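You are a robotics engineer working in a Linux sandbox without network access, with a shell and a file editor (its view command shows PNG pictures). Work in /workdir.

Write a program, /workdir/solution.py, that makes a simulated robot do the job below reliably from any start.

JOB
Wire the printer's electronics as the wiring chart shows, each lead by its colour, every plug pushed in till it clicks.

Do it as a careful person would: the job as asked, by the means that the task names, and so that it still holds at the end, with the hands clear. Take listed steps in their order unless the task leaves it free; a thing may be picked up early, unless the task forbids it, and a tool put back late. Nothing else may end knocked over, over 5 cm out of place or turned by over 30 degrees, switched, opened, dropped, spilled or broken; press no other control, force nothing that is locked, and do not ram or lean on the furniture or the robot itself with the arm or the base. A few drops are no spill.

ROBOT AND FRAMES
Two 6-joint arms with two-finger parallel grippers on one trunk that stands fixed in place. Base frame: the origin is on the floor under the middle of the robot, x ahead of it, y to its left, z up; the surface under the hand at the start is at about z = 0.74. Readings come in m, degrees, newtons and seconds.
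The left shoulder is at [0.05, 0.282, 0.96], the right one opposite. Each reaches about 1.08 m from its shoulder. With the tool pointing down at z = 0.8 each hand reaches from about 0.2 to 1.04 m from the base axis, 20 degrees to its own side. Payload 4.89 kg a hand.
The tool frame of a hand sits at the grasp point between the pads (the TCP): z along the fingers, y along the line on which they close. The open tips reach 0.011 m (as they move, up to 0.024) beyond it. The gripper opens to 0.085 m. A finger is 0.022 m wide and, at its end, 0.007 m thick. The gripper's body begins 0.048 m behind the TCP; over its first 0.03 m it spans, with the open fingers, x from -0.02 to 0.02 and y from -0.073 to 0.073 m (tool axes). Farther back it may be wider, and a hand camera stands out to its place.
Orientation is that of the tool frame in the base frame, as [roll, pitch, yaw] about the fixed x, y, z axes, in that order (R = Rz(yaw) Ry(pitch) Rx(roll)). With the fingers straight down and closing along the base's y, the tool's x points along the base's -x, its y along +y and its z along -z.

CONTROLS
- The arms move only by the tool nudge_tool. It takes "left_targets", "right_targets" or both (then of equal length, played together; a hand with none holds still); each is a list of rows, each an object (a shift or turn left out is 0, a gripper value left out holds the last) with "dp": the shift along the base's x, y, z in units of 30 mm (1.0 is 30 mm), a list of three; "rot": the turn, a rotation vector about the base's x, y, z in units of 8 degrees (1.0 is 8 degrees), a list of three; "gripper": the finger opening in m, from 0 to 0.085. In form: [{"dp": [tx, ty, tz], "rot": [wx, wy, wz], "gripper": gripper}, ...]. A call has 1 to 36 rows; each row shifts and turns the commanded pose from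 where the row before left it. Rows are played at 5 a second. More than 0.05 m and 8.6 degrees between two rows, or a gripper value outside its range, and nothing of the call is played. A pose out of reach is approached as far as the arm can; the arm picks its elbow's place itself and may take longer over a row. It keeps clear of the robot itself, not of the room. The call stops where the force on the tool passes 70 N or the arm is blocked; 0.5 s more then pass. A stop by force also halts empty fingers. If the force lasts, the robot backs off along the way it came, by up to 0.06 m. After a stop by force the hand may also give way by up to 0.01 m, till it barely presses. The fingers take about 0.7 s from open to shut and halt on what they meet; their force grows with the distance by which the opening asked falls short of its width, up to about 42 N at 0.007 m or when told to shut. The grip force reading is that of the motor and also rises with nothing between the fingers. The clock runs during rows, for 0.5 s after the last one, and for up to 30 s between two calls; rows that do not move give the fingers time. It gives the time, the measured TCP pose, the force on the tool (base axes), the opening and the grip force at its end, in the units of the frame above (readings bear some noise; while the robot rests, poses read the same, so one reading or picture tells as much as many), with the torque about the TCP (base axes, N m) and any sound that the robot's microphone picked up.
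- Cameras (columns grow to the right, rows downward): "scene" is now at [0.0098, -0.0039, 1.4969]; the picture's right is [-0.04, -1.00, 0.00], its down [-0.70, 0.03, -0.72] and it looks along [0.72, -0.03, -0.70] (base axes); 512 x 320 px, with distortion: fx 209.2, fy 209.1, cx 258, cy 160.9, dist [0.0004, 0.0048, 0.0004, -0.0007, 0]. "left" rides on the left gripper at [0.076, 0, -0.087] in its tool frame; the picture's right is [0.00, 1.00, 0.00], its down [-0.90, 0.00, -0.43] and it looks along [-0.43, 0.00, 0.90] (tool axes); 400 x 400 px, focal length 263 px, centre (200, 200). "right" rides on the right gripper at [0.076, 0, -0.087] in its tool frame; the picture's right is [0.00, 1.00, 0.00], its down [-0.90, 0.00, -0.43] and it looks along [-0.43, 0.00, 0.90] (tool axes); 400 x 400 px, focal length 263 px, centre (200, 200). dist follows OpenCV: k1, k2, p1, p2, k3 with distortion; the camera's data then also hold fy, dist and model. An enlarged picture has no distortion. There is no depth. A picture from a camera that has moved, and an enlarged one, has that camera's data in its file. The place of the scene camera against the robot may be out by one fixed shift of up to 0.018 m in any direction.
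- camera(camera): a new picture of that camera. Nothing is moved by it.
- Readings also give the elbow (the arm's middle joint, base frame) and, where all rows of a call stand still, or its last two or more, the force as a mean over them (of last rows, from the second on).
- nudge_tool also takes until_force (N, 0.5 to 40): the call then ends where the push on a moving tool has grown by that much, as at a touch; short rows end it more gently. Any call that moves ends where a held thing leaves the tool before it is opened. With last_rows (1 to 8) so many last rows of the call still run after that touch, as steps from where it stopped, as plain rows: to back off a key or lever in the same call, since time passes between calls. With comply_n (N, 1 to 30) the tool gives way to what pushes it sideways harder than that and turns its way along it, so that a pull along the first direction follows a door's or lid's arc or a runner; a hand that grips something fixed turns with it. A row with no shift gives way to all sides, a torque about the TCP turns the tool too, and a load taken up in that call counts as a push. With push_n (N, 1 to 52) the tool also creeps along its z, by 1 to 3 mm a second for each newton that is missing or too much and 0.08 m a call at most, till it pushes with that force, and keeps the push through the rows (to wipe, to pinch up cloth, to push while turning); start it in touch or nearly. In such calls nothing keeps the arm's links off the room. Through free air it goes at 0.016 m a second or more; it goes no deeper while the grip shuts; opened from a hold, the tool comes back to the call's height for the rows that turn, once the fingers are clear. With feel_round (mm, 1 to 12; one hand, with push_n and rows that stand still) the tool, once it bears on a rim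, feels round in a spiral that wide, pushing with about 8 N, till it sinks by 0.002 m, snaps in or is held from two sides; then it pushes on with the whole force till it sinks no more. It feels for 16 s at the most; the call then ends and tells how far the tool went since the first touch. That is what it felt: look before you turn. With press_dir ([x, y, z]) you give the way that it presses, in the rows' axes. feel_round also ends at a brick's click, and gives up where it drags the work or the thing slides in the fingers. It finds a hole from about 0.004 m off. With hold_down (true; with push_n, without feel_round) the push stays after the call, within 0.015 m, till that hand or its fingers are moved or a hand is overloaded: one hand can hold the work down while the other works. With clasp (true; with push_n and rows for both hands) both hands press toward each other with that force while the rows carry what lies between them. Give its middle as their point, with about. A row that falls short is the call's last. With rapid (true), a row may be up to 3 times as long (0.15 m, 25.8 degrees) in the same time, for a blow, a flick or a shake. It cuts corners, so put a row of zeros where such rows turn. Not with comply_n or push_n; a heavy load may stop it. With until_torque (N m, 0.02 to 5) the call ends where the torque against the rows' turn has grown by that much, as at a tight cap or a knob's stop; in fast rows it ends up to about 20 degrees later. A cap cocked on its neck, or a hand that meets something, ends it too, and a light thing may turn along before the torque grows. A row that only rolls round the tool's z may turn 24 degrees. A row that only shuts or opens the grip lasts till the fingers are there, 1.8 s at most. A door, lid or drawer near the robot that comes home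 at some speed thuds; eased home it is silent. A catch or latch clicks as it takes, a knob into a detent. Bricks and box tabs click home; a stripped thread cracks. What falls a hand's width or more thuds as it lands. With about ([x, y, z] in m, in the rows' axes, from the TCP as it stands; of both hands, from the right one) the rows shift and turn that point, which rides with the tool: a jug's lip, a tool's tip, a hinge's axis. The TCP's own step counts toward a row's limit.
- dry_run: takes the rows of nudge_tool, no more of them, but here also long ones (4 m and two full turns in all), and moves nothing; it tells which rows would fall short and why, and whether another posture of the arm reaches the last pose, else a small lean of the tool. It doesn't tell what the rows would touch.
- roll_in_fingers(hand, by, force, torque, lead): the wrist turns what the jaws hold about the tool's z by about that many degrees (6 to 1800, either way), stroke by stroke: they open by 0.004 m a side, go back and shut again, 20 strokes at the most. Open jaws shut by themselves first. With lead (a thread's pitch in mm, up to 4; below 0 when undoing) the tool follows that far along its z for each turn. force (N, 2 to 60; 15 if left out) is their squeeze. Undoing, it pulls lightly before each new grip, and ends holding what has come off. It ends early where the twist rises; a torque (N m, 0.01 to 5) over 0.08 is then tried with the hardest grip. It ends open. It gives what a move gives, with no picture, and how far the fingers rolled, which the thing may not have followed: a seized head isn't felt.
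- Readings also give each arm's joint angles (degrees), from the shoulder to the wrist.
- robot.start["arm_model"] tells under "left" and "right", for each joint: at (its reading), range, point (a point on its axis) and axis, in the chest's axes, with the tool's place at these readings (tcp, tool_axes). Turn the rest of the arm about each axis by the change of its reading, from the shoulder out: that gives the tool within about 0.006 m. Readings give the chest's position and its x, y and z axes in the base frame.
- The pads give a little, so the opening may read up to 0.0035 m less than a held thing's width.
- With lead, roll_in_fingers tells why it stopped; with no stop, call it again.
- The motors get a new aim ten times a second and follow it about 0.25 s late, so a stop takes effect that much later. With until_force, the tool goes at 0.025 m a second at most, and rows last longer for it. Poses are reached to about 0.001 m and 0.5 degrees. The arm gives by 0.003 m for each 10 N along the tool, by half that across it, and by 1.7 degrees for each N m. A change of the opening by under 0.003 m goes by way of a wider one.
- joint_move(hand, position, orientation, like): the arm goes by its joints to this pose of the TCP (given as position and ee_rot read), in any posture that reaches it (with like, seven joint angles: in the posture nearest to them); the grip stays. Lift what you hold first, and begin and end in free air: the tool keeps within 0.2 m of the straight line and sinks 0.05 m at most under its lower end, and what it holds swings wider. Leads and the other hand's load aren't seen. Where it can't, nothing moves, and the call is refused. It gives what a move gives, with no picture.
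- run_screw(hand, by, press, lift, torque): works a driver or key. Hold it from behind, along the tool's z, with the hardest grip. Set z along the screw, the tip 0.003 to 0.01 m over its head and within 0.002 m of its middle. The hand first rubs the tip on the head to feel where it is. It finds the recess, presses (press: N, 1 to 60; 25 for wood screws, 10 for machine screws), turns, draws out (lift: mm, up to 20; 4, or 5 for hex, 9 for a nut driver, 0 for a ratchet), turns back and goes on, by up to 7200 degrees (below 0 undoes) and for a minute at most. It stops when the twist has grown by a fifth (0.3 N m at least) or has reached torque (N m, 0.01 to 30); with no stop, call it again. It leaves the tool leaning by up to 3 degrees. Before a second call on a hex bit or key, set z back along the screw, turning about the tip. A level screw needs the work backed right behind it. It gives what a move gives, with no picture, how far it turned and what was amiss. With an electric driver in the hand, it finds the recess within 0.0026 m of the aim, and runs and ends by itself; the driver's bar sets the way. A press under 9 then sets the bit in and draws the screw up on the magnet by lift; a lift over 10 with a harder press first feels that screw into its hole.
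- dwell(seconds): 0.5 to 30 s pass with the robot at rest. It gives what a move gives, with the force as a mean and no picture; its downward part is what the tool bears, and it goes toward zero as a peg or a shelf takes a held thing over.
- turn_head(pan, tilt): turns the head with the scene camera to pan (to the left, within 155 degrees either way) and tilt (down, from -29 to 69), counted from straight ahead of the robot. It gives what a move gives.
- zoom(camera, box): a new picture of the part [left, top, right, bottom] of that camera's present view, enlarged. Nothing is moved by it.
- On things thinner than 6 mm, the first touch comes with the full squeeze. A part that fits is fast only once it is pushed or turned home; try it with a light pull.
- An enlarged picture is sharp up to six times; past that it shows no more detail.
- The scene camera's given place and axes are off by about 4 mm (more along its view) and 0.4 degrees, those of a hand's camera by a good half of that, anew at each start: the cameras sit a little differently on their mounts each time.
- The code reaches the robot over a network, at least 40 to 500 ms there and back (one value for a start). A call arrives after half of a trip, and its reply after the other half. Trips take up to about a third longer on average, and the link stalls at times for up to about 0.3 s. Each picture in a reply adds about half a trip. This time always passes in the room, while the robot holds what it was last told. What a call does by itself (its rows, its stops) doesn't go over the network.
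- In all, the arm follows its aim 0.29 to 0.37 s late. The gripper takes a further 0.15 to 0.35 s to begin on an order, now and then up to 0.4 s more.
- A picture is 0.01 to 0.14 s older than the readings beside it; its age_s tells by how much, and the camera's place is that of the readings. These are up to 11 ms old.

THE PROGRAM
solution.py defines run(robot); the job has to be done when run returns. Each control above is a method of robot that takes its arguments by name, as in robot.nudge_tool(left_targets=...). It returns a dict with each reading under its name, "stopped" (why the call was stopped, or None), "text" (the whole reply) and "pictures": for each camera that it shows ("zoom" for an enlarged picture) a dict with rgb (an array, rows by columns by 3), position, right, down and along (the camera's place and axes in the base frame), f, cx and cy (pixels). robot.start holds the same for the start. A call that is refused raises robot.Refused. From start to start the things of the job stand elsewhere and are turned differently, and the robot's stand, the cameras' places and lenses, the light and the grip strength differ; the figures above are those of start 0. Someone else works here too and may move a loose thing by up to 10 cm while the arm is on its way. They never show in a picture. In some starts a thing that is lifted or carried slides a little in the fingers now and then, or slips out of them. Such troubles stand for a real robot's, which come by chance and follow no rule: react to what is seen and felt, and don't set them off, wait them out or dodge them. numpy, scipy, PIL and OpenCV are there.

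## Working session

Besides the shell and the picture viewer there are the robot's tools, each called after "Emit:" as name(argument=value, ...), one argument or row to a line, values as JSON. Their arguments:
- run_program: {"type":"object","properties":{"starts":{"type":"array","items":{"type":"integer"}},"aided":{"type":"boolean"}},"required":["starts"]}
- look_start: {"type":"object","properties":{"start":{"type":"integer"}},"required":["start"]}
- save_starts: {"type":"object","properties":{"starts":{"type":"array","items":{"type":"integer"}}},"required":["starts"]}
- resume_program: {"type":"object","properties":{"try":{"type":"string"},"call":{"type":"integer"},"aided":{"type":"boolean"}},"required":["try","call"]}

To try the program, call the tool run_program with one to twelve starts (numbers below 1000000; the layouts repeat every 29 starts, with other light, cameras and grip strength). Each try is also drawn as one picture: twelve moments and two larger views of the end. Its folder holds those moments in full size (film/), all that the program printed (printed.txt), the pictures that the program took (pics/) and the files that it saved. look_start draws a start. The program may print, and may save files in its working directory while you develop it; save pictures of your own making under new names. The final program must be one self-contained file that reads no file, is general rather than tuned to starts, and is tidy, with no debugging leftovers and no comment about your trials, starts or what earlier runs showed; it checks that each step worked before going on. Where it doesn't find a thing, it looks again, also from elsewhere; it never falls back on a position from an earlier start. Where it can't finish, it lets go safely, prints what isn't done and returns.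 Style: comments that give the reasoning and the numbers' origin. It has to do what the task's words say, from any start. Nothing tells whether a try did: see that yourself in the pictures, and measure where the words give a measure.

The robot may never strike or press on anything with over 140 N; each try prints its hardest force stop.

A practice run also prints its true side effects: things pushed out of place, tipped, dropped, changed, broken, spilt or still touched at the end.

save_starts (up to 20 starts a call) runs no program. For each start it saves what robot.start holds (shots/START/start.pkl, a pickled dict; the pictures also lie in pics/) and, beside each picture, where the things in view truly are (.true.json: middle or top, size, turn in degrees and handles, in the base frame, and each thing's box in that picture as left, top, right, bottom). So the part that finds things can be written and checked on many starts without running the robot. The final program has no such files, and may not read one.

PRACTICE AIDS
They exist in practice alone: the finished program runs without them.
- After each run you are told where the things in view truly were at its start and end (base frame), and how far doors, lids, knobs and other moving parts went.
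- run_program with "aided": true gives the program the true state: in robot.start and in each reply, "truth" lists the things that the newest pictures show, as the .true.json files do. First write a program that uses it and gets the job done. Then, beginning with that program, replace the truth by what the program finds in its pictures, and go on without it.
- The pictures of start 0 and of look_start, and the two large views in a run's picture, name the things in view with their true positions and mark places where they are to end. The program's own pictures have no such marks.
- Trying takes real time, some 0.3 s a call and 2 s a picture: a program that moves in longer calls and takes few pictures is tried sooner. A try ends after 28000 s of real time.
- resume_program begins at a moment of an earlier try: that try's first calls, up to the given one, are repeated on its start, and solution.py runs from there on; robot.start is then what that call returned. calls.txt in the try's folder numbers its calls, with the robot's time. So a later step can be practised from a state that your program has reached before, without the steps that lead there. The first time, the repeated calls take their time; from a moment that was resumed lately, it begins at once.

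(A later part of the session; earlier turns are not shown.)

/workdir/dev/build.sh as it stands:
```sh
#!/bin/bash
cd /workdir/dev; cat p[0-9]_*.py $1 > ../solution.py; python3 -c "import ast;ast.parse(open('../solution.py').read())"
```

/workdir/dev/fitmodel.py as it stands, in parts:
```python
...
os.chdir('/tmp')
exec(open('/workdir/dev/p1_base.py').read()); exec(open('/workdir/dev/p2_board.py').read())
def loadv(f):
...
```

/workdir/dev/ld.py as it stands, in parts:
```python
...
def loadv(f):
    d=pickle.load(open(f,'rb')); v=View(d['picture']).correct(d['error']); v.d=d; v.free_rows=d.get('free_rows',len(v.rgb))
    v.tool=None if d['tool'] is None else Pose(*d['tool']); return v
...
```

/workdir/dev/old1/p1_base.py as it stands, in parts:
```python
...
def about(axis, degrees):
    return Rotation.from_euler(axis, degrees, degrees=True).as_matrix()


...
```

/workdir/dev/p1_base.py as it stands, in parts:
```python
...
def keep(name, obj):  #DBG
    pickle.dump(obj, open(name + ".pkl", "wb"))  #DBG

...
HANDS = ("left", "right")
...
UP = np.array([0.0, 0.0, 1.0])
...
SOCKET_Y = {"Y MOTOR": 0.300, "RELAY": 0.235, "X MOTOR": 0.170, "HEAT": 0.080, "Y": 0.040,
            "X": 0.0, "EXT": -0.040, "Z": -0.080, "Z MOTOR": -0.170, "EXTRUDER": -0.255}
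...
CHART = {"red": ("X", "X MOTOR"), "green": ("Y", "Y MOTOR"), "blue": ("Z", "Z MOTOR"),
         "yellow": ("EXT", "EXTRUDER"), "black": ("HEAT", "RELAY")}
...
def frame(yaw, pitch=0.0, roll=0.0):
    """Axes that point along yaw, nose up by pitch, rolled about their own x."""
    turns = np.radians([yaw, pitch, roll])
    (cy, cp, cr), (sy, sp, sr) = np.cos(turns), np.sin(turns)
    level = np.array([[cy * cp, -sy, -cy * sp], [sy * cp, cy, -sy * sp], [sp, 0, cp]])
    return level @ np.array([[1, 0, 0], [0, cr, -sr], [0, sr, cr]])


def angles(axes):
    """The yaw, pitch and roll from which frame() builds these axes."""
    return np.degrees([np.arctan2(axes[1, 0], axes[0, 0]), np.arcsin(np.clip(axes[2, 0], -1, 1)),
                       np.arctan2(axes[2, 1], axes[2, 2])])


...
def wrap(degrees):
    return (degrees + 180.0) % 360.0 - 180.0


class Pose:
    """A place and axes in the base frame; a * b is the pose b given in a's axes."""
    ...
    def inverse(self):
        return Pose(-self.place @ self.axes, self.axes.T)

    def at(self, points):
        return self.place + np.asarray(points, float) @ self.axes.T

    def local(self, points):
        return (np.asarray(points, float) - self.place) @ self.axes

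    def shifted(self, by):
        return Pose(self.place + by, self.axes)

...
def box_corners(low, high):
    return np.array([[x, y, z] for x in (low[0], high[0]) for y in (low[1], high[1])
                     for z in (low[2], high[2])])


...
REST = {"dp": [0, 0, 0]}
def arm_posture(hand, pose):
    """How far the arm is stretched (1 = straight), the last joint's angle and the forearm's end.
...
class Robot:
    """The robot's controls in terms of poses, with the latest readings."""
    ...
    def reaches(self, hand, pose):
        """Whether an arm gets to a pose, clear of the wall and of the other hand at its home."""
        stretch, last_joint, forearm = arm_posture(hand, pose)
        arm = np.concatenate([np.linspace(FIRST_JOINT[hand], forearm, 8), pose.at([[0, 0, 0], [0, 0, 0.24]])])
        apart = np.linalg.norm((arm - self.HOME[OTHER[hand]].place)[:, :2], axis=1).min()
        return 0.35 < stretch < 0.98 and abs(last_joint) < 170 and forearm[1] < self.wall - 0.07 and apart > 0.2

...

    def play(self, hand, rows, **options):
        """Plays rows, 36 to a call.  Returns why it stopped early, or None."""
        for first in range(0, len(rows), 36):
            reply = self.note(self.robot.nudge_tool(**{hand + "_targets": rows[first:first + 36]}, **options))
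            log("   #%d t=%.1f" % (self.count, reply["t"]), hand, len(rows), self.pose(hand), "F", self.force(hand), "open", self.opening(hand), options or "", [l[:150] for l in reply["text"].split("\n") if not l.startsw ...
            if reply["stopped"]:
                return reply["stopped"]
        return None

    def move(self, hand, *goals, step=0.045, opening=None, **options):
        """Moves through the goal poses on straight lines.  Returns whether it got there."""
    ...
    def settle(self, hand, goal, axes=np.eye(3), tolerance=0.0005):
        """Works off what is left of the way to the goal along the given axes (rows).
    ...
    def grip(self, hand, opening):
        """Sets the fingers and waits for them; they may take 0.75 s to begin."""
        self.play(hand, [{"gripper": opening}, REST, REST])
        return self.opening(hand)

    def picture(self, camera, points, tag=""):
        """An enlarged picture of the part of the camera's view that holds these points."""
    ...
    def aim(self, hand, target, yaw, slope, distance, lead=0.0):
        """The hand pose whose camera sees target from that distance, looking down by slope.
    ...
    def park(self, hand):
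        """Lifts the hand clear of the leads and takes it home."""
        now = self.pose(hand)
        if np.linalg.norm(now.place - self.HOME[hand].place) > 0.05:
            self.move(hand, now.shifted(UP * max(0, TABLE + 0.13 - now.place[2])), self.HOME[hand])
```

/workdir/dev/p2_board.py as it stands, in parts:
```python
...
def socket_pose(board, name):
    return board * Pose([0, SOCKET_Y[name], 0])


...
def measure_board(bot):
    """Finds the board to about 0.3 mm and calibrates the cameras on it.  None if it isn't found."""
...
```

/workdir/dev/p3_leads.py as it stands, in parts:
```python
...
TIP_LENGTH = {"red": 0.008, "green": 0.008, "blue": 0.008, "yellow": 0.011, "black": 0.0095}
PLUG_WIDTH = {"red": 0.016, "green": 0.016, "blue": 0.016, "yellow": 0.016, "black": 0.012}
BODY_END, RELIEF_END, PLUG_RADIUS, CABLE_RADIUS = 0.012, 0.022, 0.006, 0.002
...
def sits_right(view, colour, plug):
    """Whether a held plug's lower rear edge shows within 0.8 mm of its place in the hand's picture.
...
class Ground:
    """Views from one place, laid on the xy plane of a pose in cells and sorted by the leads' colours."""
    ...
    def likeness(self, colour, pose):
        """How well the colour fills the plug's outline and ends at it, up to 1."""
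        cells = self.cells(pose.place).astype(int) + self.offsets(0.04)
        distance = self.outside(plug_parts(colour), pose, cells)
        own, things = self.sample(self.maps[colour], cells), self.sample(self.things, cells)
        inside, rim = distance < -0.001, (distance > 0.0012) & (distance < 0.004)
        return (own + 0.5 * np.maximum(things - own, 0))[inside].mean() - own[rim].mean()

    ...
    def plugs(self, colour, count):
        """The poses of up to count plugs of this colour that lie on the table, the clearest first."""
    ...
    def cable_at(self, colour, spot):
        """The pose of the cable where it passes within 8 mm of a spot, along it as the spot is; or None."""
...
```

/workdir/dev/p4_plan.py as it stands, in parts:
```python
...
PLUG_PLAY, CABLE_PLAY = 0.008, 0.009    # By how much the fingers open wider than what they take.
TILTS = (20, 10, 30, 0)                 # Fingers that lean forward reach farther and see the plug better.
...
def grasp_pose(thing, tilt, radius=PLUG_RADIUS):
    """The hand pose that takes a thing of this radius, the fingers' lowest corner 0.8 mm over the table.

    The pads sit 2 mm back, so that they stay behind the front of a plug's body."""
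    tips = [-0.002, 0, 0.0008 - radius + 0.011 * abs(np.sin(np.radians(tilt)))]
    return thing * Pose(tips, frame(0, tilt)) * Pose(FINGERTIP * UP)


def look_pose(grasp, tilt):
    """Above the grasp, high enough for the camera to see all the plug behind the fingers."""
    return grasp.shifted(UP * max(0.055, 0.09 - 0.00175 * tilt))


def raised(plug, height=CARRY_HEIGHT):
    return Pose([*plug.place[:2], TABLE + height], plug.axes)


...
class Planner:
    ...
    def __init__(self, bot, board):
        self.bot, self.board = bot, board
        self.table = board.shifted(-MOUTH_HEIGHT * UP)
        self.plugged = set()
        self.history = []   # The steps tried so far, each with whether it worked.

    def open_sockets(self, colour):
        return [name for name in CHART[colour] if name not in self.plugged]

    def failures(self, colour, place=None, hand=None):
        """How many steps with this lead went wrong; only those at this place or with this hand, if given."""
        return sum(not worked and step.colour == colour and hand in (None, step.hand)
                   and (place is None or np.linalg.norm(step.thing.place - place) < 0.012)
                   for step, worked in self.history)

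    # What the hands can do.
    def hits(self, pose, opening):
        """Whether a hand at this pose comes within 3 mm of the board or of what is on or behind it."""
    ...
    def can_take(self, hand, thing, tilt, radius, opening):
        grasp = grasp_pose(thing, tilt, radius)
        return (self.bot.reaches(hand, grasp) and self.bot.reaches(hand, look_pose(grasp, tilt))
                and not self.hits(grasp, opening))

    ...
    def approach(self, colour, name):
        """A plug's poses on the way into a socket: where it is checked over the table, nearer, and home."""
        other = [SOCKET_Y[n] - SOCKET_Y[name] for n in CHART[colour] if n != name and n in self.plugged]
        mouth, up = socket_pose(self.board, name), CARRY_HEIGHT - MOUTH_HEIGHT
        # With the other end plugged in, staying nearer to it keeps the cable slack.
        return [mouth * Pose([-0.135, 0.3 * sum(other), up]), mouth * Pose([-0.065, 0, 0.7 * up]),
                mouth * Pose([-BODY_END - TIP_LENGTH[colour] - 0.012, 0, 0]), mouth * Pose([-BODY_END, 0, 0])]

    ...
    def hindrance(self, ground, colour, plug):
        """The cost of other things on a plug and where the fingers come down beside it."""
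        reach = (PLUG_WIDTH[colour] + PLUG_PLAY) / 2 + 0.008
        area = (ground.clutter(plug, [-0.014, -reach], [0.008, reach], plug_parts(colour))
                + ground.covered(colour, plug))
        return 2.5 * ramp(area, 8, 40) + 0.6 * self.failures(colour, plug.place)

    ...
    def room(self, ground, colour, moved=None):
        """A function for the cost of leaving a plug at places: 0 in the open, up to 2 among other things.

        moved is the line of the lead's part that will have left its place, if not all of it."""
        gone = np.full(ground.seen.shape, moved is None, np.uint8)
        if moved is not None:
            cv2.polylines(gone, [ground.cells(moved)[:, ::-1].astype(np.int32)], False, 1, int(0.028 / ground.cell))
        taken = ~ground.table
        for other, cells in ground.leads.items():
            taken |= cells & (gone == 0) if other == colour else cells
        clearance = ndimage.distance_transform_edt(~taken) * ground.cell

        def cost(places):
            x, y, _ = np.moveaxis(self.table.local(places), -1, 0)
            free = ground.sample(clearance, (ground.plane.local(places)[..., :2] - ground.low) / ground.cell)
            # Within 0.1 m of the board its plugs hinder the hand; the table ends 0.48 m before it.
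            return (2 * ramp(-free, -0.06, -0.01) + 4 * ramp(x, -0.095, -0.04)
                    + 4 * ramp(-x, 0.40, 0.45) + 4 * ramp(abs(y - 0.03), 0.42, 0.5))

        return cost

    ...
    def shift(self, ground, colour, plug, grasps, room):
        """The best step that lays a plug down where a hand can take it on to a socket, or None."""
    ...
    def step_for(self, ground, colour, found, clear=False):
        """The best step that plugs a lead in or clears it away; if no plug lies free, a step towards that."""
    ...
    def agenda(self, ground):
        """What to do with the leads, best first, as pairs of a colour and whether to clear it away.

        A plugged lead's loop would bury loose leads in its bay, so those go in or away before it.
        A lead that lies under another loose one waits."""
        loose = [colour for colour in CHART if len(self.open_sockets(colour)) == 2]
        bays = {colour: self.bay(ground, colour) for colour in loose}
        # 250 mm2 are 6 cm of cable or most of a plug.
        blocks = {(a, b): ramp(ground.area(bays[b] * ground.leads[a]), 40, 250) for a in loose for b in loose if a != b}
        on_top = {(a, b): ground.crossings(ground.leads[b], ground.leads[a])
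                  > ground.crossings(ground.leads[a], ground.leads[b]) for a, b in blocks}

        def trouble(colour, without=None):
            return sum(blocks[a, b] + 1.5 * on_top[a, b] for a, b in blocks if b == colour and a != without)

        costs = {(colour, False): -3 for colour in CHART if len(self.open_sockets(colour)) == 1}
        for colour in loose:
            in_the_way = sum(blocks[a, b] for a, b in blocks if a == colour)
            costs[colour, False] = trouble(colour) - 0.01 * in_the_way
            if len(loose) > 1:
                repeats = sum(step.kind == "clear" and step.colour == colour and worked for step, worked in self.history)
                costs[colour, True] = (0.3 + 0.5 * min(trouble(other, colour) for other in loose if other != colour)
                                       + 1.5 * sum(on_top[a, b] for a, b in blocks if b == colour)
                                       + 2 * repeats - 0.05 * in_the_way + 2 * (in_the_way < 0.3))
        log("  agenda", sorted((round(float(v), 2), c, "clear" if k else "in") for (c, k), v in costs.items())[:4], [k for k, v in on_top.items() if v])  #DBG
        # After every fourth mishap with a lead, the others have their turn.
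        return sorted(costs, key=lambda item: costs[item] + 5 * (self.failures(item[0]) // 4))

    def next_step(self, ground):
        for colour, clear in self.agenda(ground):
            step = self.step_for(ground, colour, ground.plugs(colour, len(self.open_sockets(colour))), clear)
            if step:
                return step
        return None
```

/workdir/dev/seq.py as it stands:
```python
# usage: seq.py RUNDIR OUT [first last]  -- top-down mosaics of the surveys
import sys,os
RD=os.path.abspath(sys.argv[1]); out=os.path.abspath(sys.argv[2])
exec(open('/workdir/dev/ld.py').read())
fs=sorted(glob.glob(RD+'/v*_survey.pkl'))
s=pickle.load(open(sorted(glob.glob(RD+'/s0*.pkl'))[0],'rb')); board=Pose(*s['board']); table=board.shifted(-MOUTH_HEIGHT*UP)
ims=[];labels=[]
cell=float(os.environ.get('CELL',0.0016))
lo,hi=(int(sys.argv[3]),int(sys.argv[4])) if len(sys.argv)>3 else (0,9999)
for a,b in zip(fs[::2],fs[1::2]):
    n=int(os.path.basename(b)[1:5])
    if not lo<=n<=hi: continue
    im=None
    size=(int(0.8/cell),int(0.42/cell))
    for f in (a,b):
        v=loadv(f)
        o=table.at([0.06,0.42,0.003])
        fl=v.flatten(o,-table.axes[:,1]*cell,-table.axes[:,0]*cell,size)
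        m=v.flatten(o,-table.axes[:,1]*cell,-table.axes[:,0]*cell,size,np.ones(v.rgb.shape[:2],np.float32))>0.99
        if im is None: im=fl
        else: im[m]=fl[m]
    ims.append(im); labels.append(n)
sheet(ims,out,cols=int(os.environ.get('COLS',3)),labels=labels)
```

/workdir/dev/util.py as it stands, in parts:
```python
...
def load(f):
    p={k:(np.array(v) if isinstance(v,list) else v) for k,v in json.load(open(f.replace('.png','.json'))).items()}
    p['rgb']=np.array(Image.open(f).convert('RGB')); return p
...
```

```bash
cd /workdir/dev; cat > p5_act.py <<'EOF'


# ---------------------------------------------------------------- the work

class Mishap(Exception):
    """A step didn't work; the fingers are open and hold nothing."""


class Wiring(Planner):
    """Carries out the steps, and checks each."""

    def __init__(self, bot, board):
        super().__init__(bot, board)
        self.ground = None
        self.doubtful = set()   # Sockets whose plug may have been loosened.
        self.pressed = set()    # Sockets whose plug was felt to be home since.

    def seat(self, name):
        return socket_pose(self.board, name) * Pose([-BODY_END, 0, 0])

    def on_table(self, views):
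        return Ground(views, self.table.shifted(CABLE_RADIUS * UP), [-0.47, -0.6], [0.03, 0.62], 0.001, self.table)

    def survey(self):
        """Looks at the table with the scene camera.  Returns the sockets whose plug it doesn't see."""
        areas = [np.concatenate([box_corners([-0.44, y - 0.22, 0], [0, y + 0.22, 0]), [[0.01, 0, 0.055]]])
                 for y in (-0.22, 0.25)]
        views = [self.bot.picture("scene", self.table.at(area), "survey") for area in areas]
        self.ground = self.on_table(views)
        row = Ground(views, self.board, [-0.12, -0.31], [0.01, 0.35], 0.001, chroma=self.ground.chroma)
        log("  seated", {name: round(float(row.likeness(colour, self.seat(name))), 2) for colour in CHART for name in CHART[colour]})  #DBG
        return {name for colour in CHART for name in CHART[colour]
                if name in self.plugged and row.likeness(colour, self.seat(name)) < 0.4}

    def search(self):
        """Looks for a step with the hand cameras, part by part of the table.  None if there is none."""
        for x in (-0.1, -0.3):
            for y in (0.1, -0.1, 0.35, -0.35):
                hand, target = "left" if y > 0 else "right", self.table.at([x, y, 0])
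                pose = self.bot.aim(hand, target, self.board.yaw, 60, 0.42, 10)
                if self.bot.reaches(hand, pose) and self.bot.move(hand, pose):
                    view = self.bot.picture(hand, target + box_corners([-0.2, -0.22, 0], [0.2, 0.22, 0]), "search")
                    self.bot.park(hand)
                    self.ground = self.on_table([view])
                    step = self.next_step(self.ground)
                    if step:
                        return step
        return None

    # Taking and leaving.

    def look(self, step, thing, radius, opening):
        """Brings the hand over a thing, and returns what its camera sees there."""
        grasp = grasp_pose(thing, step.tilt, radius)
        if not self.bot.move(step.hand, look_pose(grasp, step.tilt), opening=opening):
            raise Mishap("out of reach")
        view = self.bot.picture(step.hand, thing.at(box_corners([-0.045, -0.045, 0], [0.045, 0.045, 0])), "pre")
        plane = thing.shifted(UP * (CABLE_RADIUS - radius))
        return Ground([view], plane, [-0.06, -0.06], [0.06, 0.06], 0.0007, self.table)

    def lower(self, hand, goal, force):
        """Goes down to the goal, the last 14 mm gently.  Returns how far above it something was touched."""
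        self.bot.move(hand, goal.shifted(0.014 * UP), step=0.02)
        self.bot.move(hand, goal, step=0.003, until_force=force)
        return self.bot.pose(hand).place[2] - goal.place[2]

    def release(self, hand, colour):
        self.bot.grip(hand, PLUG_WIDTH[colour] + PLUG_PLAY)

    def holds(self, hand, colour):
        return self.bot.opening(hand) > PLUG_WIDTH[colour] - 0.003

    def take_plug(self, step):
        """Looks closely at a plug and grips it.  Returns its pose in the hand."""
        bot, hand, colour, plug = self.bot, step.hand, step.colour, step.thing
        opening = PLUG_WIDTH[colour] + PLUG_PLAY
        # A plug that isn't quite where the survey showed it gets a second look from straight behind.
        for _ in range(3):
            ground = self.look(step, plug, PLUG_RADIUS, opening)
            seen = min(ground.plugs(colour, 2), key=lambda p: np.linalg.norm(p.place - plug.place), default=None)
            log("  seen", seen and plug.inverse() * seen, getattr(ground, "scores", None), seen and round(float(self.hindrance(ground, colour, seen)), 1), self.truly(colour, seen))  #DBG
            if seen is None or np.linalg.norm(seen.place - step.thing.place) > 0.02:
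                raise Mishap("moved")
            if not self.can_take(hand, seen, step.tilt, PLUG_RADIUS, opening):
                raise Mishap("out of reach")
            moved = np.linalg.norm(seen.place - plug.place) > 0.01 or abs(wrap(seen.yaw - plug.yaw)) > 12
            plug = seen
            if not moved:
                break
        # Fingers that stand on a cable still get half of the plug.
        above = self.lower(hand, grasp_pose(plug, step.tilt), 5)
        if above > 0.0055:
            raise Mishap("blocked")
        if above > 0.0015:
            bot.move(hand, bot.pose(hand).shifted(0.001 * UP))
        width = bot.grip(hand, 0)
        if colour != "black" and abs(width - 2 * PLUG_RADIUS) < 0.0012:
            self.topple(step)
            raise Mishap("on its side")
        if not -0.0025 < width - PLUG_WIDTH[colour] < 0.0012:
            self.release(hand, colour)
            raise Mishap("missed")
        # The pads centre and align the plug; the table has kept it level and at its height.
        now = bot.pose(hand)
        held = now.inverse() * plug
        return Pose(held.place * [1, 0, 1], frame(0, -angles(now.axes)[1]))

    def topple(self, step):
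        """Lets go of a plug that stands on its narrow side, and tips it over with one pad."""
        grasp, opening = self.bot.pose(step.hand), 0.036
        # The pad follows the plug's upper edge, which rises as it tips.  A twist in the cable
        # may resist one way, so the sides take turns.
        ways = [[grasp.shifted(side * across * grasp.axes[:, 1] + up * UP)
                 for across, up in ((0, 0.003), (0.011, 0.003), (0.024, 0.012), (0.032, 0.013))] for side in (1, -1)]
        ways = [way for way in ways if not any(self.hits(pose, opening) for pose in way)]
        self.bot.grip(step.hand, opening if ways else 2 * PLUG_RADIUS + PLUG_PLAY)
        if ways:
            self.bot.move(step.hand, *ways[self.mishaps(step.colour, "on its side") % len(ways)], step=0.004, until_force=6)

    def lay_down(self, step, held, goal):
        """Lays the held plug on the table below the goal."""
        if self.holds(step.hand, step.colour):
            self.bot.move(step.hand, raised(goal) * held.inverse(), step=0.03)
            self.lower(step.hand, raised(goal, PLUG_RADIUS - 0.001) * held.inverse(), 3)
        self.release(step.hand, step.colour)

    def give_up(self, step, held, why):
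        """Lays the held plug down in the open, from where it can be taken anew."""
        plug = self.bot.pose(step.hand) * held
        rest = self.holds(step.hand, step.colour) and self.shift(
            self.ground, step.colour, plug, [(step.hand, step.tilt)], self.room(self.ground, step.colour))
        self.lay_down(step, held, rest.route[-1] if rest else step.thing)
        raise Mishap(why)

    def guard(self, colour):
        """Options that end a move where a lead catches on another, before 9 N pull a plug out.

        A lead that catches again and again has to be pulled free all the same."""
        return {"until_force": 4 + 2 * self.mishaps(colour, "caught")} if self.plugged else {}

    def bring(self, step):
        """Takes the plug along the step's route.  Returns its pose in the hand."""
        bot, hand, colour = self.bot, step.hand, step.colour
        held = self.take_plug(step)
        if not bot.move(hand, *(pose * held.inverse() for pose in step.route), step=0.03, **self.guard(colour)):
            why = "caught" if self.holds(hand, colour) else "slipped out"
            self.lay_down(step, held, step.thing)
            raise Mishap(why)
        if step.free_route:  #DBG
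            bot.move(hand, step.free_route[0] * held.inverse(), step=0.02)  #DBG
            bot.picture("scene", step.free_route[0].at(box_corners([-0.1, -0.1, -0.43], [0.1, 0.1, -0.3])), "hang")  #DBG
        if step.free_route and not bot.move(hand, *(pose * held.inverse() for pose in step.free_route), step=0.02):
            self.give_up(step, held, "slipped out")
        if not self.holds(hand, colour):
            self.give_up(step, held, "slipped out")
        return held

    # Plugging in.

    def still_aligned(self, step, held):
        """Whether the plug is in the fingers as it was taken; it is looked at over two backgrounds."""
        for again in (False, True):
            if again:
                self.bot.move(step.hand, self.bot.pose(step.hand).shifted(0.02 * (UP + self.board.axes[:, 0])))
            plug = self.bot.pose(step.hand) * held
            view = self.bot.picture(step.hand, plug.at(box_corners([-0.025, -0.012, -0.012], [0.01, 0.012, 0.012])), "held")
            keep("h%04d" % self.bot.count, (step.colour, (plug.place, plug.axes)))  #DBG
            log("  held", self.truly(step.colour, plug))  #DBG
            if sits_right(view, step.colour, plug):
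                return True
        return False

    def push(self, hand, distance):
        """Pushes inwards.  A plug slides in against 8 to 10 N, so at 18 N it is home or has missed the mouth."""
        row = {"dp": list(self.board.axes[:, 0] * 0.002 / 0.03)}
        return self.bot.play(hand, [row] * int(distance / 0.002), until_force=18)

    def insert(self, step):
        bot, hand, colour, name = self.bot, step.hand, step.colour, step.socket
        held = self.bring(step)
        # After three such regrips it is the look that errs, and the push has to tell.
        if self.mishaps(colour, "slid") % 4 < 3 and not self.still_aligned(step, held):
            self.give_up(step, held, "slid")
        _, near, close, seat = self.approach(colour, name)
        before = seat * Pose([-TIP_LENGTH[colour] - 0.003, 0, 0]) * held.inverse()
        bot.move(hand, near * held.inverse(), close * held.inverse(), step=0.02)
        bot.move(hand, before, step=0.01)
        if not self.holds(hand, colour):
            self.give_up(step, held, "slipped out")
        bot.settle(hand, before, seat.axes.T[1:])
        bot.heard("snap")
        log("  before", np.round(seat.local((bot.pose(hand) * held).place) * 1000, 1))  #DBG
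        self.push(hand, TIP_LENGTH[colour] + 0.011)
        clicked = at_once = bot.heard("snap")
        log("  pushed", np.round(seat.local((bot.pose(hand) * held).place) * 1000, 1), clicked)  #DBG
        if not clicked and self.holds(hand, colour):
            bot.play(hand, [REST] * 2, push_n=20, feel_round=4, press_dir=list(self.board.axes[:, 0]))
            clicked = bot.heard("snap")
            log("  felt", seat.inverse() * bot.pose(hand) * held, clicked)  #DBG
        if not clicked:
            bot.move(hand, bot.pose(hand).shifted(-0.03 * self.board.axes[:, 0]), step=0.004)
            bot.move(hand, raised(bot.pose(hand) * held) * held.inverse())
            self.give_up(step, held, "slid")
        self.release(hand, colour)
        self.plugged.add(name)
        self.pressed.discard(name)
        # One that had to be felt in may sit askew.
        if not at_once:
            self.doubtful.add(name)

    def press(self, name):
        """Grips a plug in its socket and pushes it home again; a socket found empty is open again."""
        colour = next(colour for colour in CHART if name in CHART[colour])
        self.doubtful.discard(name)
        self.pressed.add(name)
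        grasps = [(hand, grasp_pose(self.seat(name), tilt)) for tilt in TILTS for hand in HANDS]
        hand, grasp = min(grasps[:2], key=lambda g: arm_posture(*g)[0])
        self.bot.move(hand, grasp.shifted(0.07 * UP), opening=PLUG_WIDTH[colour] + PLUG_PLAY)
        if self.lower(hand, grasp, 3) < 0.006:
            self.bot.grip(hand, 0)
            if self.holds(hand, colour):
                self.push(hand, TIP_LENGTH[colour] + 0.006)
            else:
                self.plugged.discard(name)
            self.release(hand, colour)
        log("PRESS", name, name in self.plugged, self.bot.sounds)  #DBG
        self.bot.park(hand)

    def truly(self, colour, pose):  #DBG
        T = self.bot.readings.get("truth")  #DBG
        if not T or pose is None: return ""  #DBG
        out = []  #DBG
        for t in (T["things"] if isinstance(T, dict) else T):  #DBG
            if t["name"] == colour + " plug":  #DBG
                d = pose.local(t["centre"]) + [0.005 - TIP_LENGTH[colour] / 2, 0, 0]  #DBG
                if np.linalg.norm(d) < 0.03: out.append("%s y%d t%s z%s" % (np.round(d * 1000, 1), round(wrap(t.get("yaw", 0) + 90 - pose.yaw)), t.get("tilt"), t.get("foot_top_z")))  #DBG
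        return "TRUE %s" % out  #DBG

    # Other steps.

    def relay(self, step):
        held = self.bring(step)
        self.lay_down(step, held, (step.free_route or step.route)[-1])

    def tow(self, step):
        bot, hand = self.bot, step.hand
        opening = 2 * CABLE_RADIUS + CABLE_PLAY
        spot = self.look(step, step.thing, CABLE_RADIUS, opening).cable_at(step.colour, step.thing)
        log("  cable", spot and step.thing.inverse() * spot)  #DBG
        if spot is None or not self.can_take(hand, spot, step.tilt, CABLE_RADIUS, opening - 0.004):
            raise Mishap("moved")
        # The cable is so thin that the fingers have to stand on the table.
        if self.lower(hand, grasp_pose(spot, step.tilt, CABLE_RADIUS).shifted(-0.002 * UP), 2) > 0.005:
            raise Mishap("blocked")
        why = "missed"
        if bot.grip(hand, 0) > 0.0005:
            now = bot.pose(hand)
            there = now.shifted(step.route[0].place - step.thing.place)
            drawn = bot.move(hand, now.shifted(0.025 * UP), there.shifted(0.025 * UP), there.shifted(0.004 * UP),
                             step=0.015, **self.guard(step.colour))
            why = None if drawn else "caught"
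        bot.grip(hand, opening)
        if why:
            raise Mishap(why)

    def work(self):
        """Goes on till all is plugged in and seen to be; 50 steps are four times what that takes."""
        for _ in range(50):
            began = time.process_time()  #DBG
            unseen = self.survey()
            keep("s%04d" % self.bot.count, dict(board=(self.board.place, self.board.axes), plugged=set(self.plugged), history=[({**vars(s), "thing": (s.thing.place, s.thing.axes), "route": [], "free_route": []}, m) for s, m in self.history]))  #DBG
            # A pop is a plug leaving its catch; it may still sit in the socket.
            if self.bot.heard("pop"):
                self.doubtful, self.pressed = set(self.plugged), set()
            all_in = len(self.plugged) == len(SOCKET_Y)
            suspects = (unseen - self.pressed) | (self.doubtful if all_in else set())
            for name in sorted(suspects, key=SOCKET_Y.get):
                self.press(name)
            if suspects:
                continue
            step = None if all_in else self.next_step(self.ground) or self.search()
            if step is None:
                return
            log("STEP #%d" % self.bot.count, step.kind, step.colour, step.hand, step.tilt, "cost %.2f" % step.cost, "thing", self.table.inverse() * step.thing, "goal", step.socket or self.table.inverse() * (step.free_route or step.route)[-1], "over", step.free_route and self.table.inverse() * step.free_route[0], "cpu %.1f" % (time.process_time() - began))  #DBG
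            try:
                {"insert": self.insert, "tow": self.tow}.get(step.kind, self.relay)(step)
                self.history.append((step, None))
            except Mishap as mishap:
                self.history.append((step, str(mishap)))
            log("RESULT", step.kind, step.colour, self.history[-1][1] or "done")  #DBG
            self.bot.park(step.hand)


def run(robot):
    bot = Robot(robot)
    for hand in HANDS:
        bot.park(hand)
    board = measure_board(bot)
    if board is None:
        print("Not done: the board with the sockets was not found, and no lead is plugged in.")
        return
    wiring = Wiring(bot, board)
    wiring.work()
    missing = [f"{colour} lead to {name}" for colour in CHART for name in wiring.open_sockets(colour)]
    print("Not done: " + ", ".join(missing) + "." if missing else "All ten plugs have clicked in.")
EOF
python3 - <<'EOF'
s=open('p4_plan.py').read()
s=s.replace('''        self.history = []   # The steps tried so far, each with whether it worked.''','''        self.history = []   # The steps tried so far, each with what went wrong or None.''')
s=s.replace('''        return sum(not worked and step.colour == colour and hand in (None, step.hand)
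                   and (place is None or np.linalg.norm(step.thing.place - place) < 0.012)
                   for step, worked in self.history)
''','''        return sum(step.colour == colour and hand in (None, step.hand)
                   and (place is None or np.linalg.norm(step.thing.place - place) < 0.012)
                   for step, mishap in self.history if mishap)

    def mishaps(self, colour, kind):
        return sum(step.colour == colour and mishap == kind for step, mishap in self.history)
''')
s=s.replace('''repeats = sum(step.kind == "clear" and step.colour == colour and worked for step, worked in self.history)''','''repeats = sum(step.kind == "clear" and step.colour == colour for step, mishap in self.history if not mishap)''')
open('p4_plan.py','w').write(s)
s=open('p1_base.py').read()
s=s.replace('''    def play(self, hand''','''    def heard(self, sound):
        """Whether the microphone has picked up this sound since it was last asked about."""
        found = any(sound in line for line in self.sounds)
        self.sounds = [line for line in self.sounds if sound not in line]
        return found

    def play(self, hand''')
open('p1_base.py','w').write(s)
EOF
grep -h "heard" ../runs/012_start*/log.txt | grep -o "heard: [^']*" | sort | uniq -c
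cat > t3.py <<'EOF'
exec(open('/workdir/dev/ld.py').read())
log=print
for k in (0,5,7):
    RD='/workdir/runs/012_start%d'%k
    s=pickle.load(open(sorted(glob.glob(RD+'/s0*.pkl'))[0],'rb')); board=Pose(*s['board'])
    class R: start=pickle.load(open(f'/workdir/shots/{k}/start.pkl','rb'))
    bot=Robot(R); bot.wall=board.place[1]+0.72
    W=Wiring(bot,board)
    fs=sorted(glob.glob(RD+'/v*_survey.pkl')); vs=[loadv(f) for f in fs[:2]]
    t=time.process_time(); g=W.on_table(vs); t1=time.process_time()
    step=W.next_step(g)
    print(step.kind, step.colour, step.hand, step.tilt, "cost %.2f" % step.cost, "thing", W.table.inverse() * step.thing, "goal", step.socket or W.table.inverse() * (step.free_route or step.route)[-1], "over", step.free_route and W.table.inverse() * step.free_route[0], t1-t,time.process_time()-t1)
    for c in CHART:
        t=time.process_time(); step=W.step_for(g,c,g.plugs(c,2))
        print('     ',step.kind, step.colour, step.hand, step.tilt, "cost %.2f" % step.cost, "goal", step.socket, "over", step.free_route and W.table.inverse() * step.free_route[0], round(time.process_time()-t,1))
EOF
python3 t3.py | grep -v '^  plugs'
```

```text
      2 heard: pop
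     29 heard: snap
      1 heard: thud
  agenda [(0.37, 'red', 'clear'), (0.6, 'blue', 'clear'), (0.64, 'green', 'clear'), (0.65, 'yellow', 'clear')] []
clear red left 20 cost 0.48 thing [-0.1139 -0.0722 0.0060 | 50.8 0.0 0.0] goal [-0.3500 -0.3600 0.0640 | -90.0 0.0 0.0] over [-0.3500 0.0050 0.4300 | -90.0 0.0 0.0] 0.25614104700000007 1.043122022
      insert red left 20 cost 1.00 goal X MOTOR over [-0.3224 -0.0174 0.4300 | 45.0 0.0 0.0] 0.9
      insert green left 20 cost 0.52 goal Y MOTOR over [-0.3224 0.1126 0.4300 | 45.0 0.0 0.0] 0.9
      insert blue left 20 cost 0.78 goal Z MOTOR over [-0.3224 0.0174 0.4300 | -45.0 0.0 0.0] 0.7
      insert yellow left 30 cost 1.24 goal EXTRUDER over [-0.3224 -0.0676 0.4300 | -45.0 0.0 0.0] 0.7
      insert black left 10 cost 1.00 goal HEAT over [-0.2675 0.3095 0.4300 | -60.0 0.0 0.0] 0.8
  agenda [(0.2, 'red', 'clear'), (0.65, 'blue', 'clear'), (0.65, 'green', 'clear'), (0.7, 'yellow', 'clear')] []
clear red left 20 cost 0.51 thing [-0.0594 -0.1118 0.0060 | 55.8 0.0 0.0] goal [-0.3500 -0.0400 0.0636 | -90.0 0.0 0.0] over [-0.3500 0.3250 0.4296 | -90.0 0.0 0.0] 0.21583552500000014 1.1243841449999996
      insert red left 20 cost 0.46 goal X over [-0.3224 0.1874 0.4296 | -45.0 0.0 0.0] 0.9
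      insert green left 20 cost 0.42 goal Y over [-0.3224 0.2274 0.4296 | -45.0 0.0 0.0] 0.9
      insert blue left 20 cost 0.49 goal Z MOTOR over [-0.3224 0.0174 0.4296 | -45.0 0.0 0.0] 0.8
      insert yellow left 30 cost 1.09 goal EXTRUDER over [-0.2675 -0.0255 0.4296 | -60.0 0.0 0.0] 0.7
      insert black left 20 cost 0.58 goal HEAT over [-0.3645 0.2125 0.4296 | -30.0 0.0 0.0] 0.9
  agenda [(0.33, 'red', 'clear'), (0.65, 'blue', 'clear'), (0.7, 'green', 'clear'), (0.7, 'yellow', 'clear')] []
clear red right 20 cost 0.57 thing [-0.0829 -0.0443 0.0060 | 90.0 0.0 0.0] goal [-0.3500 0.1600 0.0639 | 90.0 0.0 0.0] over [-0.3500 -0.2050 0.4299 | 90.0 0.0 0.0] 0.1752112350000008 1.060677836
      insert red right 20 cost 0.91 goal X MOTOR over [-0.3224 -0.0174 0.4299 | 45.0 0.0 0.0] 0.8
      insert green left 20 cost 0.72 goal Y over [-0.2675 0.2695 0.4299 | -60.0 0.0 0.0] 0.9
      insert blue right 20 cost 0.48 goal Z MOTOR over [-0.3224 0.0174 0.4299 | -45.0 0.0 0.0] 0.7
      insert yellow left 20 cost 2.14 goal EXT over [-0.2036 0.2160 0.4299 | -75.0 0.0 0.0] 0.9
      insert black right 20 cost 1.18 goal RELAY over [-0.3224 0.0476 0.4299 | 45.0 0.0 0.0] 0.5
```

```bash
cd /workdir/dev; python3 - <<'EOF'
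s=open('p4_plan.py').read()
s=s.replace('''        taken = ~ground.table
        for other, cells in ground.leads.items():
            taken |= cells & (gone == 0) if other == colour else cells
        clearance = ndimage.distance_transform_edt(~taken) * ground.cell
''','''        taken = np.any([cells & (gone == 0) if other == colour else cells for other, cells in ground.leads.items()], 0)
        clearance = ndimage.distance_transform_edt(~taken) * ground.cell * ground.table
''')
open('p4_plan.py','w').write(s)
EOF
python3 t3.py | grep '^clear'; ./build.sh
cat > show.sh <<'EOF'
#!/bin/bash
# one line a step
python3 - "$@" <<'PY'
import sys,re
for d in sys.argv[1:]:
    print('==',d)
    cur=''; t=''
    for l in open(d+'/log.txt'):
        l=l.rstrip()
        m=re.match(r'   #(\d+) t=([\d.]+)',l)
        if m:
            t=m.group(2)
            for w in ('pop','thud','leant','out of reach','blocked','other arm','short','scrap'):
                if w in l: cur+=' <%s#%s>'%(w,m.group(1))
        elif l.startswith('STEP'):
            w=l.split(); g=re.search(r'goal (.*?) over',l).group(1)
            cur='%s %s %s %s%s c%s %s'%(w[1],w[2],w[3],w[4][0],w[5],w[7],g if not g.startswith('[') else '')
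        elif l.startswith('  seen'):
            m=re.search(r"TRUE \['\[(.*?)\] y(-?\d+) t(\d+)",l)
            if m:
                v=[float(x) for x in m.group(1).split()]
                if max(abs(v[0]),abs(v[1]))>1.2 or abs(v[2])>1 or m.group(3)!='90': cur+=' seen(%s t%s)'%(' '.join(m.group(1).split()),m.group(3))
        elif l.startswith('  held'):
            m=re.search(r"TRUE \['\[(.*?)\] y(-?\d+) t(\d+)",l)
            if m and (abs(int(m.group(3))-90)>1 or abs(float(m.group(1).split()[2]))>0.9): cur+=' held(%s t%s)'%(' '.join(m.group(1).split()),m.group(3))
        elif l.startswith('  edge'): cur+=' e%s/%s'%tuple(l.split()[2:4])
        elif l.startswith('  pushed'): cur+=' p%s%s'%(l.split('[')[1].split()[0],'' if 'True' in l else '!')
        elif l.startswith('  felt'): cur+=' '+l.strip()
        elif l.startswith('RESULT'): print(cur,'->',' '.join(l.split()[3:])); cur=''
        elif l.startswith('PRESS'): print(cur,l); cur=''
    print(cur,'t',t)
PY
EOF
```

```text
clear red left 20 cost 0.42 thing [-0.1139 -0.0722 0.0060 | 50.8 0.0 0.0] goal [-0.3800 -0.1600 0.0640 | -90.0 0.0 0.0] over [-0.3800 0.2050 0.4300 | -90.0 0.0 0.0] 0.21556726599999998 0.9042434460000001
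clear red left 20 cost 0.45 thing [-0.0594 -0.1118 0.0060 | 55.8 0.0 0.0] goal [-0.3800 -0.1200 0.0636 | -90.0 0.0 0.0] over [-0.3800 0.2450 0.4296 | -90.0 0.0 0.0] 0.22870431499999988 1.180222047
clear red right 20 cost 0.49 thing [-0.0829 -0.0443 0.0060 | 90.0 0.0 0.0] goal [-0.3800 0.2000 0.0639 | 90.0 0.0 0.0] over [-0.3800 -0.1650 0.4299 | 90.0 0.0 0.0] 0.21508712500000016 1.2683025160000003
```

Emit:
run_program(
  starts=[0,5,7,3],
  aided=true,
)

```text
start 0: the program ran to its end; ended at 641 s after 258 calls; force stops 0; side effects: none; picture: runs/013_start0/film.png
truly, at the start (base frame, m): red lead middle [0.708, -0.095, 0.743]; red plug middle [0.76, 0.007, 0.746], turned -37.0 degrees; red plug middle [0.792, -0.016, 0.746], turned -37.0 degrees; green lead middle [0.658, 0.145, 0.743]; green plug middle [0.657, 0.03, 0.746], turned -171.0 degrees; green plug middle [0.696, 0.037, 0.746], turned -171.0 degrees; blue lead middle [0.796, 0.171, 0.743]; blue plug middle [0.809, 0.057, 0.746], turned -164.0 degrees; blue plug middle [0.847, 0.068, 0.746], turned -164.0 degrees; yellow lead middle [0.766, 0.307, 0.743]; yellow plug middle [0.697, 0.214, 0.746], turned 153.0 degrees; yellow plug middle [0.732, 0.196, 0.746], turned 154.0 degrees; black lead middle [0.685, -0.206, 0.744]; black plug middle [0.61, -0.117, 0.746], turned 30.0 degrees; black plug middle [0.645, -0.099, 0.746], turned 28.0 degrees
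truly, at the end (base frame, m): red lead middle [0.771, 0.161, 0.768]; red plug middle [0.862, 0.08, 0.784], turned -90.0 degrees; red plug middle [0.862, 0.25, 0.784], turned -90.0 degrees; green lead middle [0.78, 0.247, 0.767]; green plug middle [0.862, 0.38, 0.784], turned -90.0 degrees; green plug middle [0.862, 0.12, 0.784], turned -90.0 degrees; blue lead middle [0.763, -0.055, 0.775]; blue plug middle [0.862, 0.0, 0.784], turned -90.0 degrees; blue plug middle [0.862, -0.09, 0.784], turned -90.0 degrees; yellow lead middle [0.766, -0.069, 0.774]; yellow plug middle [0.863, 0.04, 0.785], turned -90.0 degrees; yellow plug middle [0.864, -0.175, 0.784], turned -90.0 degrees; black lead middle [0.758, 0.237, 0.759]; black plug middle [0.863, 0.315, 0.784], turned -90.0 degrees; black plug middle [0.863, 0.16, 0.784], turned -90.0 degrees
All ten plugs have clicked in.

start 5: the program ran to its end; ended at 715 s after 243 calls; force stops 0; side effects: none; picture: runs/013_start5/film.png
truly, at the start (base frame, m): red lead middle [0.773, -0.139, 0.743]; red plug middle [0.815, -0.032, 0.746], turned -31.0 degrees; red plug middle [0.849, -0.052, 0.746], turned -31.0 degrees; green lead middle [0.737, 0.158, 0.743]; green plug middle [0.727, 0.044, 0.746], turned -175.0 degrees; green plug middle [0.767, 0.047, 0.746], turned -175.0 degrees; blue lead middle [0.794, 0.288, 0.743]; blue plug middle [0.827, 0.178, 0.746], turned -153.0 degrees; blue plug middle [0.863, 0.196, 0.746], turned -154.0 degrees; yellow lead middle [0.665, 0.419, 0.743]; yellow plug middle [0.673, 0.303, 0.746], turned -166.0 degrees; yellow plug middle [0.712, 0.313, 0.746], turned -166.0 degrees; black lead middle [0.547, -0.158, 0.743]; black plug middle [0.583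, -0.048, 0.746], turned -28.0 degrees; black plug middle [0.619, -0.067, 0.746], turned -28.0 degrees
truly, at the end (base frame, m): red lead middle [0.777, 0.173, 0.757]; red plug middle [0.862, 0.079, 0.784], turned -90.0 degrees; red plug middle [0.862, 0.25, 0.784], turned -90.0 degrees; green lead middle [0.775, 0.249, 0.762]; green plug middle [0.862, 0.12, 0.785], turned -91.0 degrees; green plug middle [0.862, 0.38, 0.784], turned -90.0 degrees; blue lead middle [0.762, -0.05, 0.762]; blue plug middle [0.862, 0.0, 0.784], turned -90.0 degrees; blue plug middle [0.862, -0.09, 0.784], turned -90.0 degrees; yellow lead middle [0.792, -0.073, 0.769]; yellow plug middle [0.863, -0.175, 0.784], turned -90.0 degrees; yellow plug middle [0.864, 0.04, 0.784], turned -90.0 degrees; black lead middle [0.777, 0.227, 0.767]; black plug middle [0.863, 0.16, 0.784], turned -90.0 degrees; black plug middle [0.863, 0.315, 0.784], turned -90.0 degrees
All ten plugs have clicked in.

start 7: the program ran to its end; ended at 691 s after 270 calls; force stops 0; side effects: none; picture: runs/013_start7/film.png
truly, at the start (base frame, m): red lead middle [0.718, -0.226, 0.743]; red plug middle [0.691, -0.114, 0.746], turned 3.0 degrees; red plug middle [0.731, -0.112, 0.746], turned 3.0 degrees; green lead middle [0.546, 0.034, 0.743]; green plug middle [0.582, -0.075, 0.746], turned -152.0 degrees; green plug middle [0.617, -0.056, 0.746], turned -152.0 degrees; blue lead middle [0.742, 0.106, 0.743]; blue plug middle [0.713, -0.005, 0.746], turned 175.0 degrees; blue plug middle [0.753, -0.008, 0.746], turned 175.0 degrees; yellow lead middle [0.607, 0.264, 0.743]; yellow plug middle [0.581, 0.151, 0.746], turned 177.0 degrees; yellow plug middle [0.62, 0.149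, 0.746], turned 177.0 degrees; black lead middle [0.672, -0.368, 0.743]; black plug middle [0.585, -0.293, 0.746], turned 39.0 degrees; black plug middle [0.616, -0.268, 0.746], turned 39.0 degrees
truly, at the end (base frame, m): red lead middle [0.658, 0.016, 0.762]; red plug middle [0.762, 0.1, 0.785], turned -90.0 degrees; red plug middle [0.762, -0.07, 0.784], turned -90.0 degrees; green lead middle [0.675, 0.101, 0.76]; green plug middle [0.762, -0.03, 0.784], turned -90.0 degrees; green plug middle [0.762, 0.23, 0.783], turned -90.0 degrees; blue lead middle [0.664, -0.188, 0.758]; blue plug middle [0.762, -0.15, 0.785], turned -90.0 degrees; blue plug middle [0.762, -0.24, 0.784], turned -90.0 degrees; yellow lead middle [0.672, -0.217, 0.768]; yellow plug middle [0.763, -0.11, 0.784], turned -90.0 degrees; yellow plug middle [0.763, -0.325, 0.784], turned -90.0 degrees; black lead middle [0.669, 0.068, 0.777]; black plug middle [0.763, 0.01, 0.784], turned -90.0 degrees; black plug middle [0.763, 0.165, 0.783], turned -89.0 degrees
All ten plugs have clicked in.

start 3: the program ran to its end; ended at 768 s after 320 calls; force stops 0; side effects: none; picture: runs/013_start3/film.png
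truly, at the start (base frame, m): red lead middle [0.737, -0.103, 0.744]; red plug middle [0.762, 0.002, 0.746], turned -27.0 degrees; red plug middle [0.803, -0.002, 0.746], turned -26.0 degrees; green lead middle [0.56, 0.088, 0.743]; green plug middle [0.608, -0.016, 0.746], turned -145.0 degrees; green plug middle [0.641, 0.006, 0.746], turned -145.0 degrees; blue lead middle [0.794, 0.269, 0.743]; blue plug middle [0.754, 0.165, 0.746], turned 162.0 degrees; blue plug middle [0.792, 0.153, 0.746], turned 162.0 degrees; yellow lead middle [0.587, 0.354, 0.743]; yellow plug middle [0.601, 0.239, 0.746], turned -163.0 degrees; yellow plug middle [0.639, 0.251, 0.746], turned -163.0 degrees; black lead middle [0.697, -0.218, 0.743]; black plug middle [0.623, -0.125, 0.746], turned 27.0 degrees; black plug middle [0.666, -0.111, 0.747], turned 31.0 degrees
truly, at the end (base frame, m): red lead middle [0.708, 0.116, 0.762]; red plug middle [0.812, 0.2, 0.784], turned -90.0 degrees; red plug middle [0.812, 0.03, 0.784], turned -90.0 degrees; green lead middle [0.725, 0.199, 0.769]; green plug middle [0.812, 0.33, 0.784], turned -90.0 degrees; green plug middle [0.812, 0.07, 0.784], turned -90.0 degrees; blue lead middle [0.728, -0.121, 0.779]; blue plug middle [0.812, -0.05, 0.785], turned -90.0 degrees; blue plug middle [0.812, -0.14, 0.785], turned -90.0 degrees; yellow lead middle [0.715, -0.117, 0.762]; yellow plug middle [0.813, -0.225, 0.784], turned -90.0 degrees; yellow plug middle [0.813, -0.01, 0.784], turned -90.0 degrees; black lead middle [0.709, 0.178, 0.763]; black plug middle [0.813, 0.11, 0.784], turned 91.0 degrees; black plug middle [0.813, 0.265, 0.784], turned 90.0 degrees
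All ten plugs have clicked in.
```

```bash
cd /workdir/dev; ./show.sh ../runs/013_start{0,5,7,3}; CELL=0.0021 COLS=4 python3 seq.py ../runs/013_start3 /tmp/a.png
```

```text
== ../runs/013_start0
#25 clear red l20 c0.45  -> done
#41 clear green r20 c0.43  -> done
#57 insert blue l20 c1.59 Z e0.0/1.0 p0.3 -> done
#74 insert blue l20 c0.37 Z MOTOR held(0.3 -0.2 0.8 t92) e0.2/1.0 p0.5 -> done
#89 clear yellow l20 c1.86  -> done
#105 insert black l10 c0.91 HEAT e-0.2/1.0 p0.5 -> done
 PRESS HEAT True []
#131 insert black l20 c0.19 RELAY e0.0/1.0 p0.5 -> done
 PRESS RELAY True []
#154 insert yellow r20 c1.15 EXT seen(0.2 0.5 1.2 t86) held(-0.1 0.5 0.5 t86) e0.4/1.0 p0.1 -> done
#175 insert yellow r20 c0.21 EXTRUDER held(0.8 0.3 1. t90) e0.2/1.0 p0.2 -> done
#190 insert red l20 c0.54 X seen(-0.8 0.6 1.2 t85) held(-0.5 -0. 1.4 t86) e0.6/1.0 p1.2 -> done
#210 insert red l20 c0.34 X MOTOR held(-0.8 -0.3 1. t90) e0.0/1.0 p0.5 -> done
#224 insert green l20 c0.54 Y MOTOR seen(0.3 0.9 0.2 t88) e-0.4/1.0 p-0.5 -> done
#242 insert green l20 c0.36 Y held(-1. -0.4 -0.2 t92) e-0.8/0.51 p1.2 -> done
 t 641.1
== ../runs/013_start5
#25 clear red l20 c0.45  -> done
#41 insert blue l20 c1.18 Z e0.0/1.0 p-1. -> done
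#59 insert blue r20 c0.28 Z MOTOR e-0.2/1.0 p-0.2 -> done
#74 clear green l20 c1.45  -> done
#90 insert yellow l20 c1.28 EXT e-0.2/1.0 p-0.1 -> done
#107 insert yellow l30 c0.61 EXTRUDER e-0.2/1.0 p-0.7 -> done
#124 insert red l20 c0.76 X seen(0. -0.2 1. t85) held(0.1 -0.4 0.2 t92) e-0.4/1.0 p-0.4 -> done
#142 insert red l20 c0.23 X MOTOR e-0.2/1.0 p-0.8 -> done
#159 insert green l20 c0.47 Y seen(-0.6 -0.4 1. t84) held(-0.6 0.3 1.8 t84) e0.6/1.0 p0.2 -> done
#176 insert green l20 c0.28 Y MOTOR seen(1.7 0.1 -0. t90) e0.0/1.0 p-1.5 -> done
 PRESS Y MOTOR True []
#199 insert black l20 c0.52 RELAY e0.0/1.0 p1.4 -> done
 PRESS RELAY True []
#228 insert black l10 c0.47 HEAT e0.0/1.0 p-0.4 -> done
 t 713.2
== ../runs/013_start7
#25 clear red r20 c0.49  -> done
#41 insert blue r20 c0.51 Z MOTOR seen(7. 0.2 -0.1 t90) e4.0/0.0 e4.2/0.0 -> slid
#60 clear yellow l20 c1.51  -> done
#76 insert green l20 c0.70 Y MOTOR held(0.6 0.2 -0.4 t95) e-0.8/0.55 p0.1 -> done
#93 insert green l20 c0.19 Y e0.0/1.0 p0.1 -> done
#107 insert black r20 c1.00 RELAY held(0.5 -0.4 -1. t91) e-0.8/0.8 p1. -> done
 PRESS RELAY True []
#138 insert black l20 c0.23 HEAT e-0.2/1.0 p0.5 -> done
 PRESS HEAT True []
#161 insert blue r20 c0.36 Z seen(-0.2 -0.2 0.9 t85) held(-0.6 -0.3 1.2 t87) e0.2/1.0 p0.3 -> done
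#179 insert blue r20 c0.19 Z MOTOR -> moved
#184 insert blue l30 c0.91 Z MOTOR seen(8.2 0.4 -0.1 t90) e3.4/0.0 e-0.4/1.0 p-7.5 -> done
#200 insert red r20 c0.53 X MOTOR seen(-0.1 0.1 0.9 t85) held(-0.1 -0.8 0.2 t86) e0.6/1.0 p0.7 -> done
#222 insert red l20 c0.24 X e-0.6/1.0 p0. -> done
#237 insert yellow r20 c0.61 EXTRUDER e-0.2/1.0 p-0.5 -> done
#255 insert yellow r20 c0.35 EXT seen(0.4 -0.2 -0.1 t88) e-0.2/1.0 p0.2 -> done
 t 689.7
== ../runs/013_start3
#25 clear blue l20 c0.57  seen(6.8 0.1 -0. t90) -> done
#41 clear green l20 c0.77  -> done
#57 insert red l20 c0.78 X MOTOR e0.2/1.0 p0. -> done
#77 insert red l20 c0.21 X e0.2/1.0 p-0.1 -> done
#92 clear yellow l20 c1.58  -> done
#108 insert black l20 c0.87 HEAT seen(-2.2 -0.5 1. t96) held(-2.3 -0.3 0.9 t96) e-1.2/0.39 held(-1.9 0.3 1. t96) e-1.2/0.35 -> slid
#127 insert black l20 c0.72 HEAT seen(-1.2 0.1 -0. t88) held(-1.7 0.5 0.3 t87) e0.0/1.0 p1.5 -> done
#145 insert black l20 c0.19 RELAY e0.0/1.0 p0.6 -> done
 PRESS RELAY True []
#168 insert green l20 c1.12 Y MOTOR e0.2/1.0 p-0.4 -> done
 PRESS Y MOTOR True []
#195 insert green l20 c0.39 Y seen(0.2 -0.1 1. t87) held(0.4 -0. 1.1 t88) e0.8/0.81 p-0.2 -> done
#209 insert blue r20 c0.62 Z seen(2.7 0.1 1. t87) held(2.5 0.6 0.8 t86) e2.0/0.0 held(2.7 -0.3 0.4 t86) e1.8/0.0 -> slid
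#228 insert blue r20 c0.47 Z seen(0.3 0.5 1. t83) held(-0.3 -0.4 0.9 t83) e0.8/0.49 held(-0.9 -0.1 1. t83) e0.6/1.0 p0.7 -> done
#247 insert blue r20 c0.30 Z MOTOR seen(8.5 -0.3 -0. t90) e4.4/0.0 e4.2/0.0 -> slid
 PRESS HEAT True []
#272 insert blue l20 c0.09 Z MOTOR seen(-1.6 0.6 3. t89) held(-3.2 -0. 1.7 t86) e-0.4/1.0 p2.7 -> done
#289 insert yellow r20 c0.50 EXT seen(-0.2 0.4 -0. t88) held(-0.4 -0.1 0.9 t88) e-0.2/1.0 p0.2 -> done
#306 insert yellow r20 c0.26 EXTRUDER e0.0/1.0 p-0.5 -> done
 t 767.7
```

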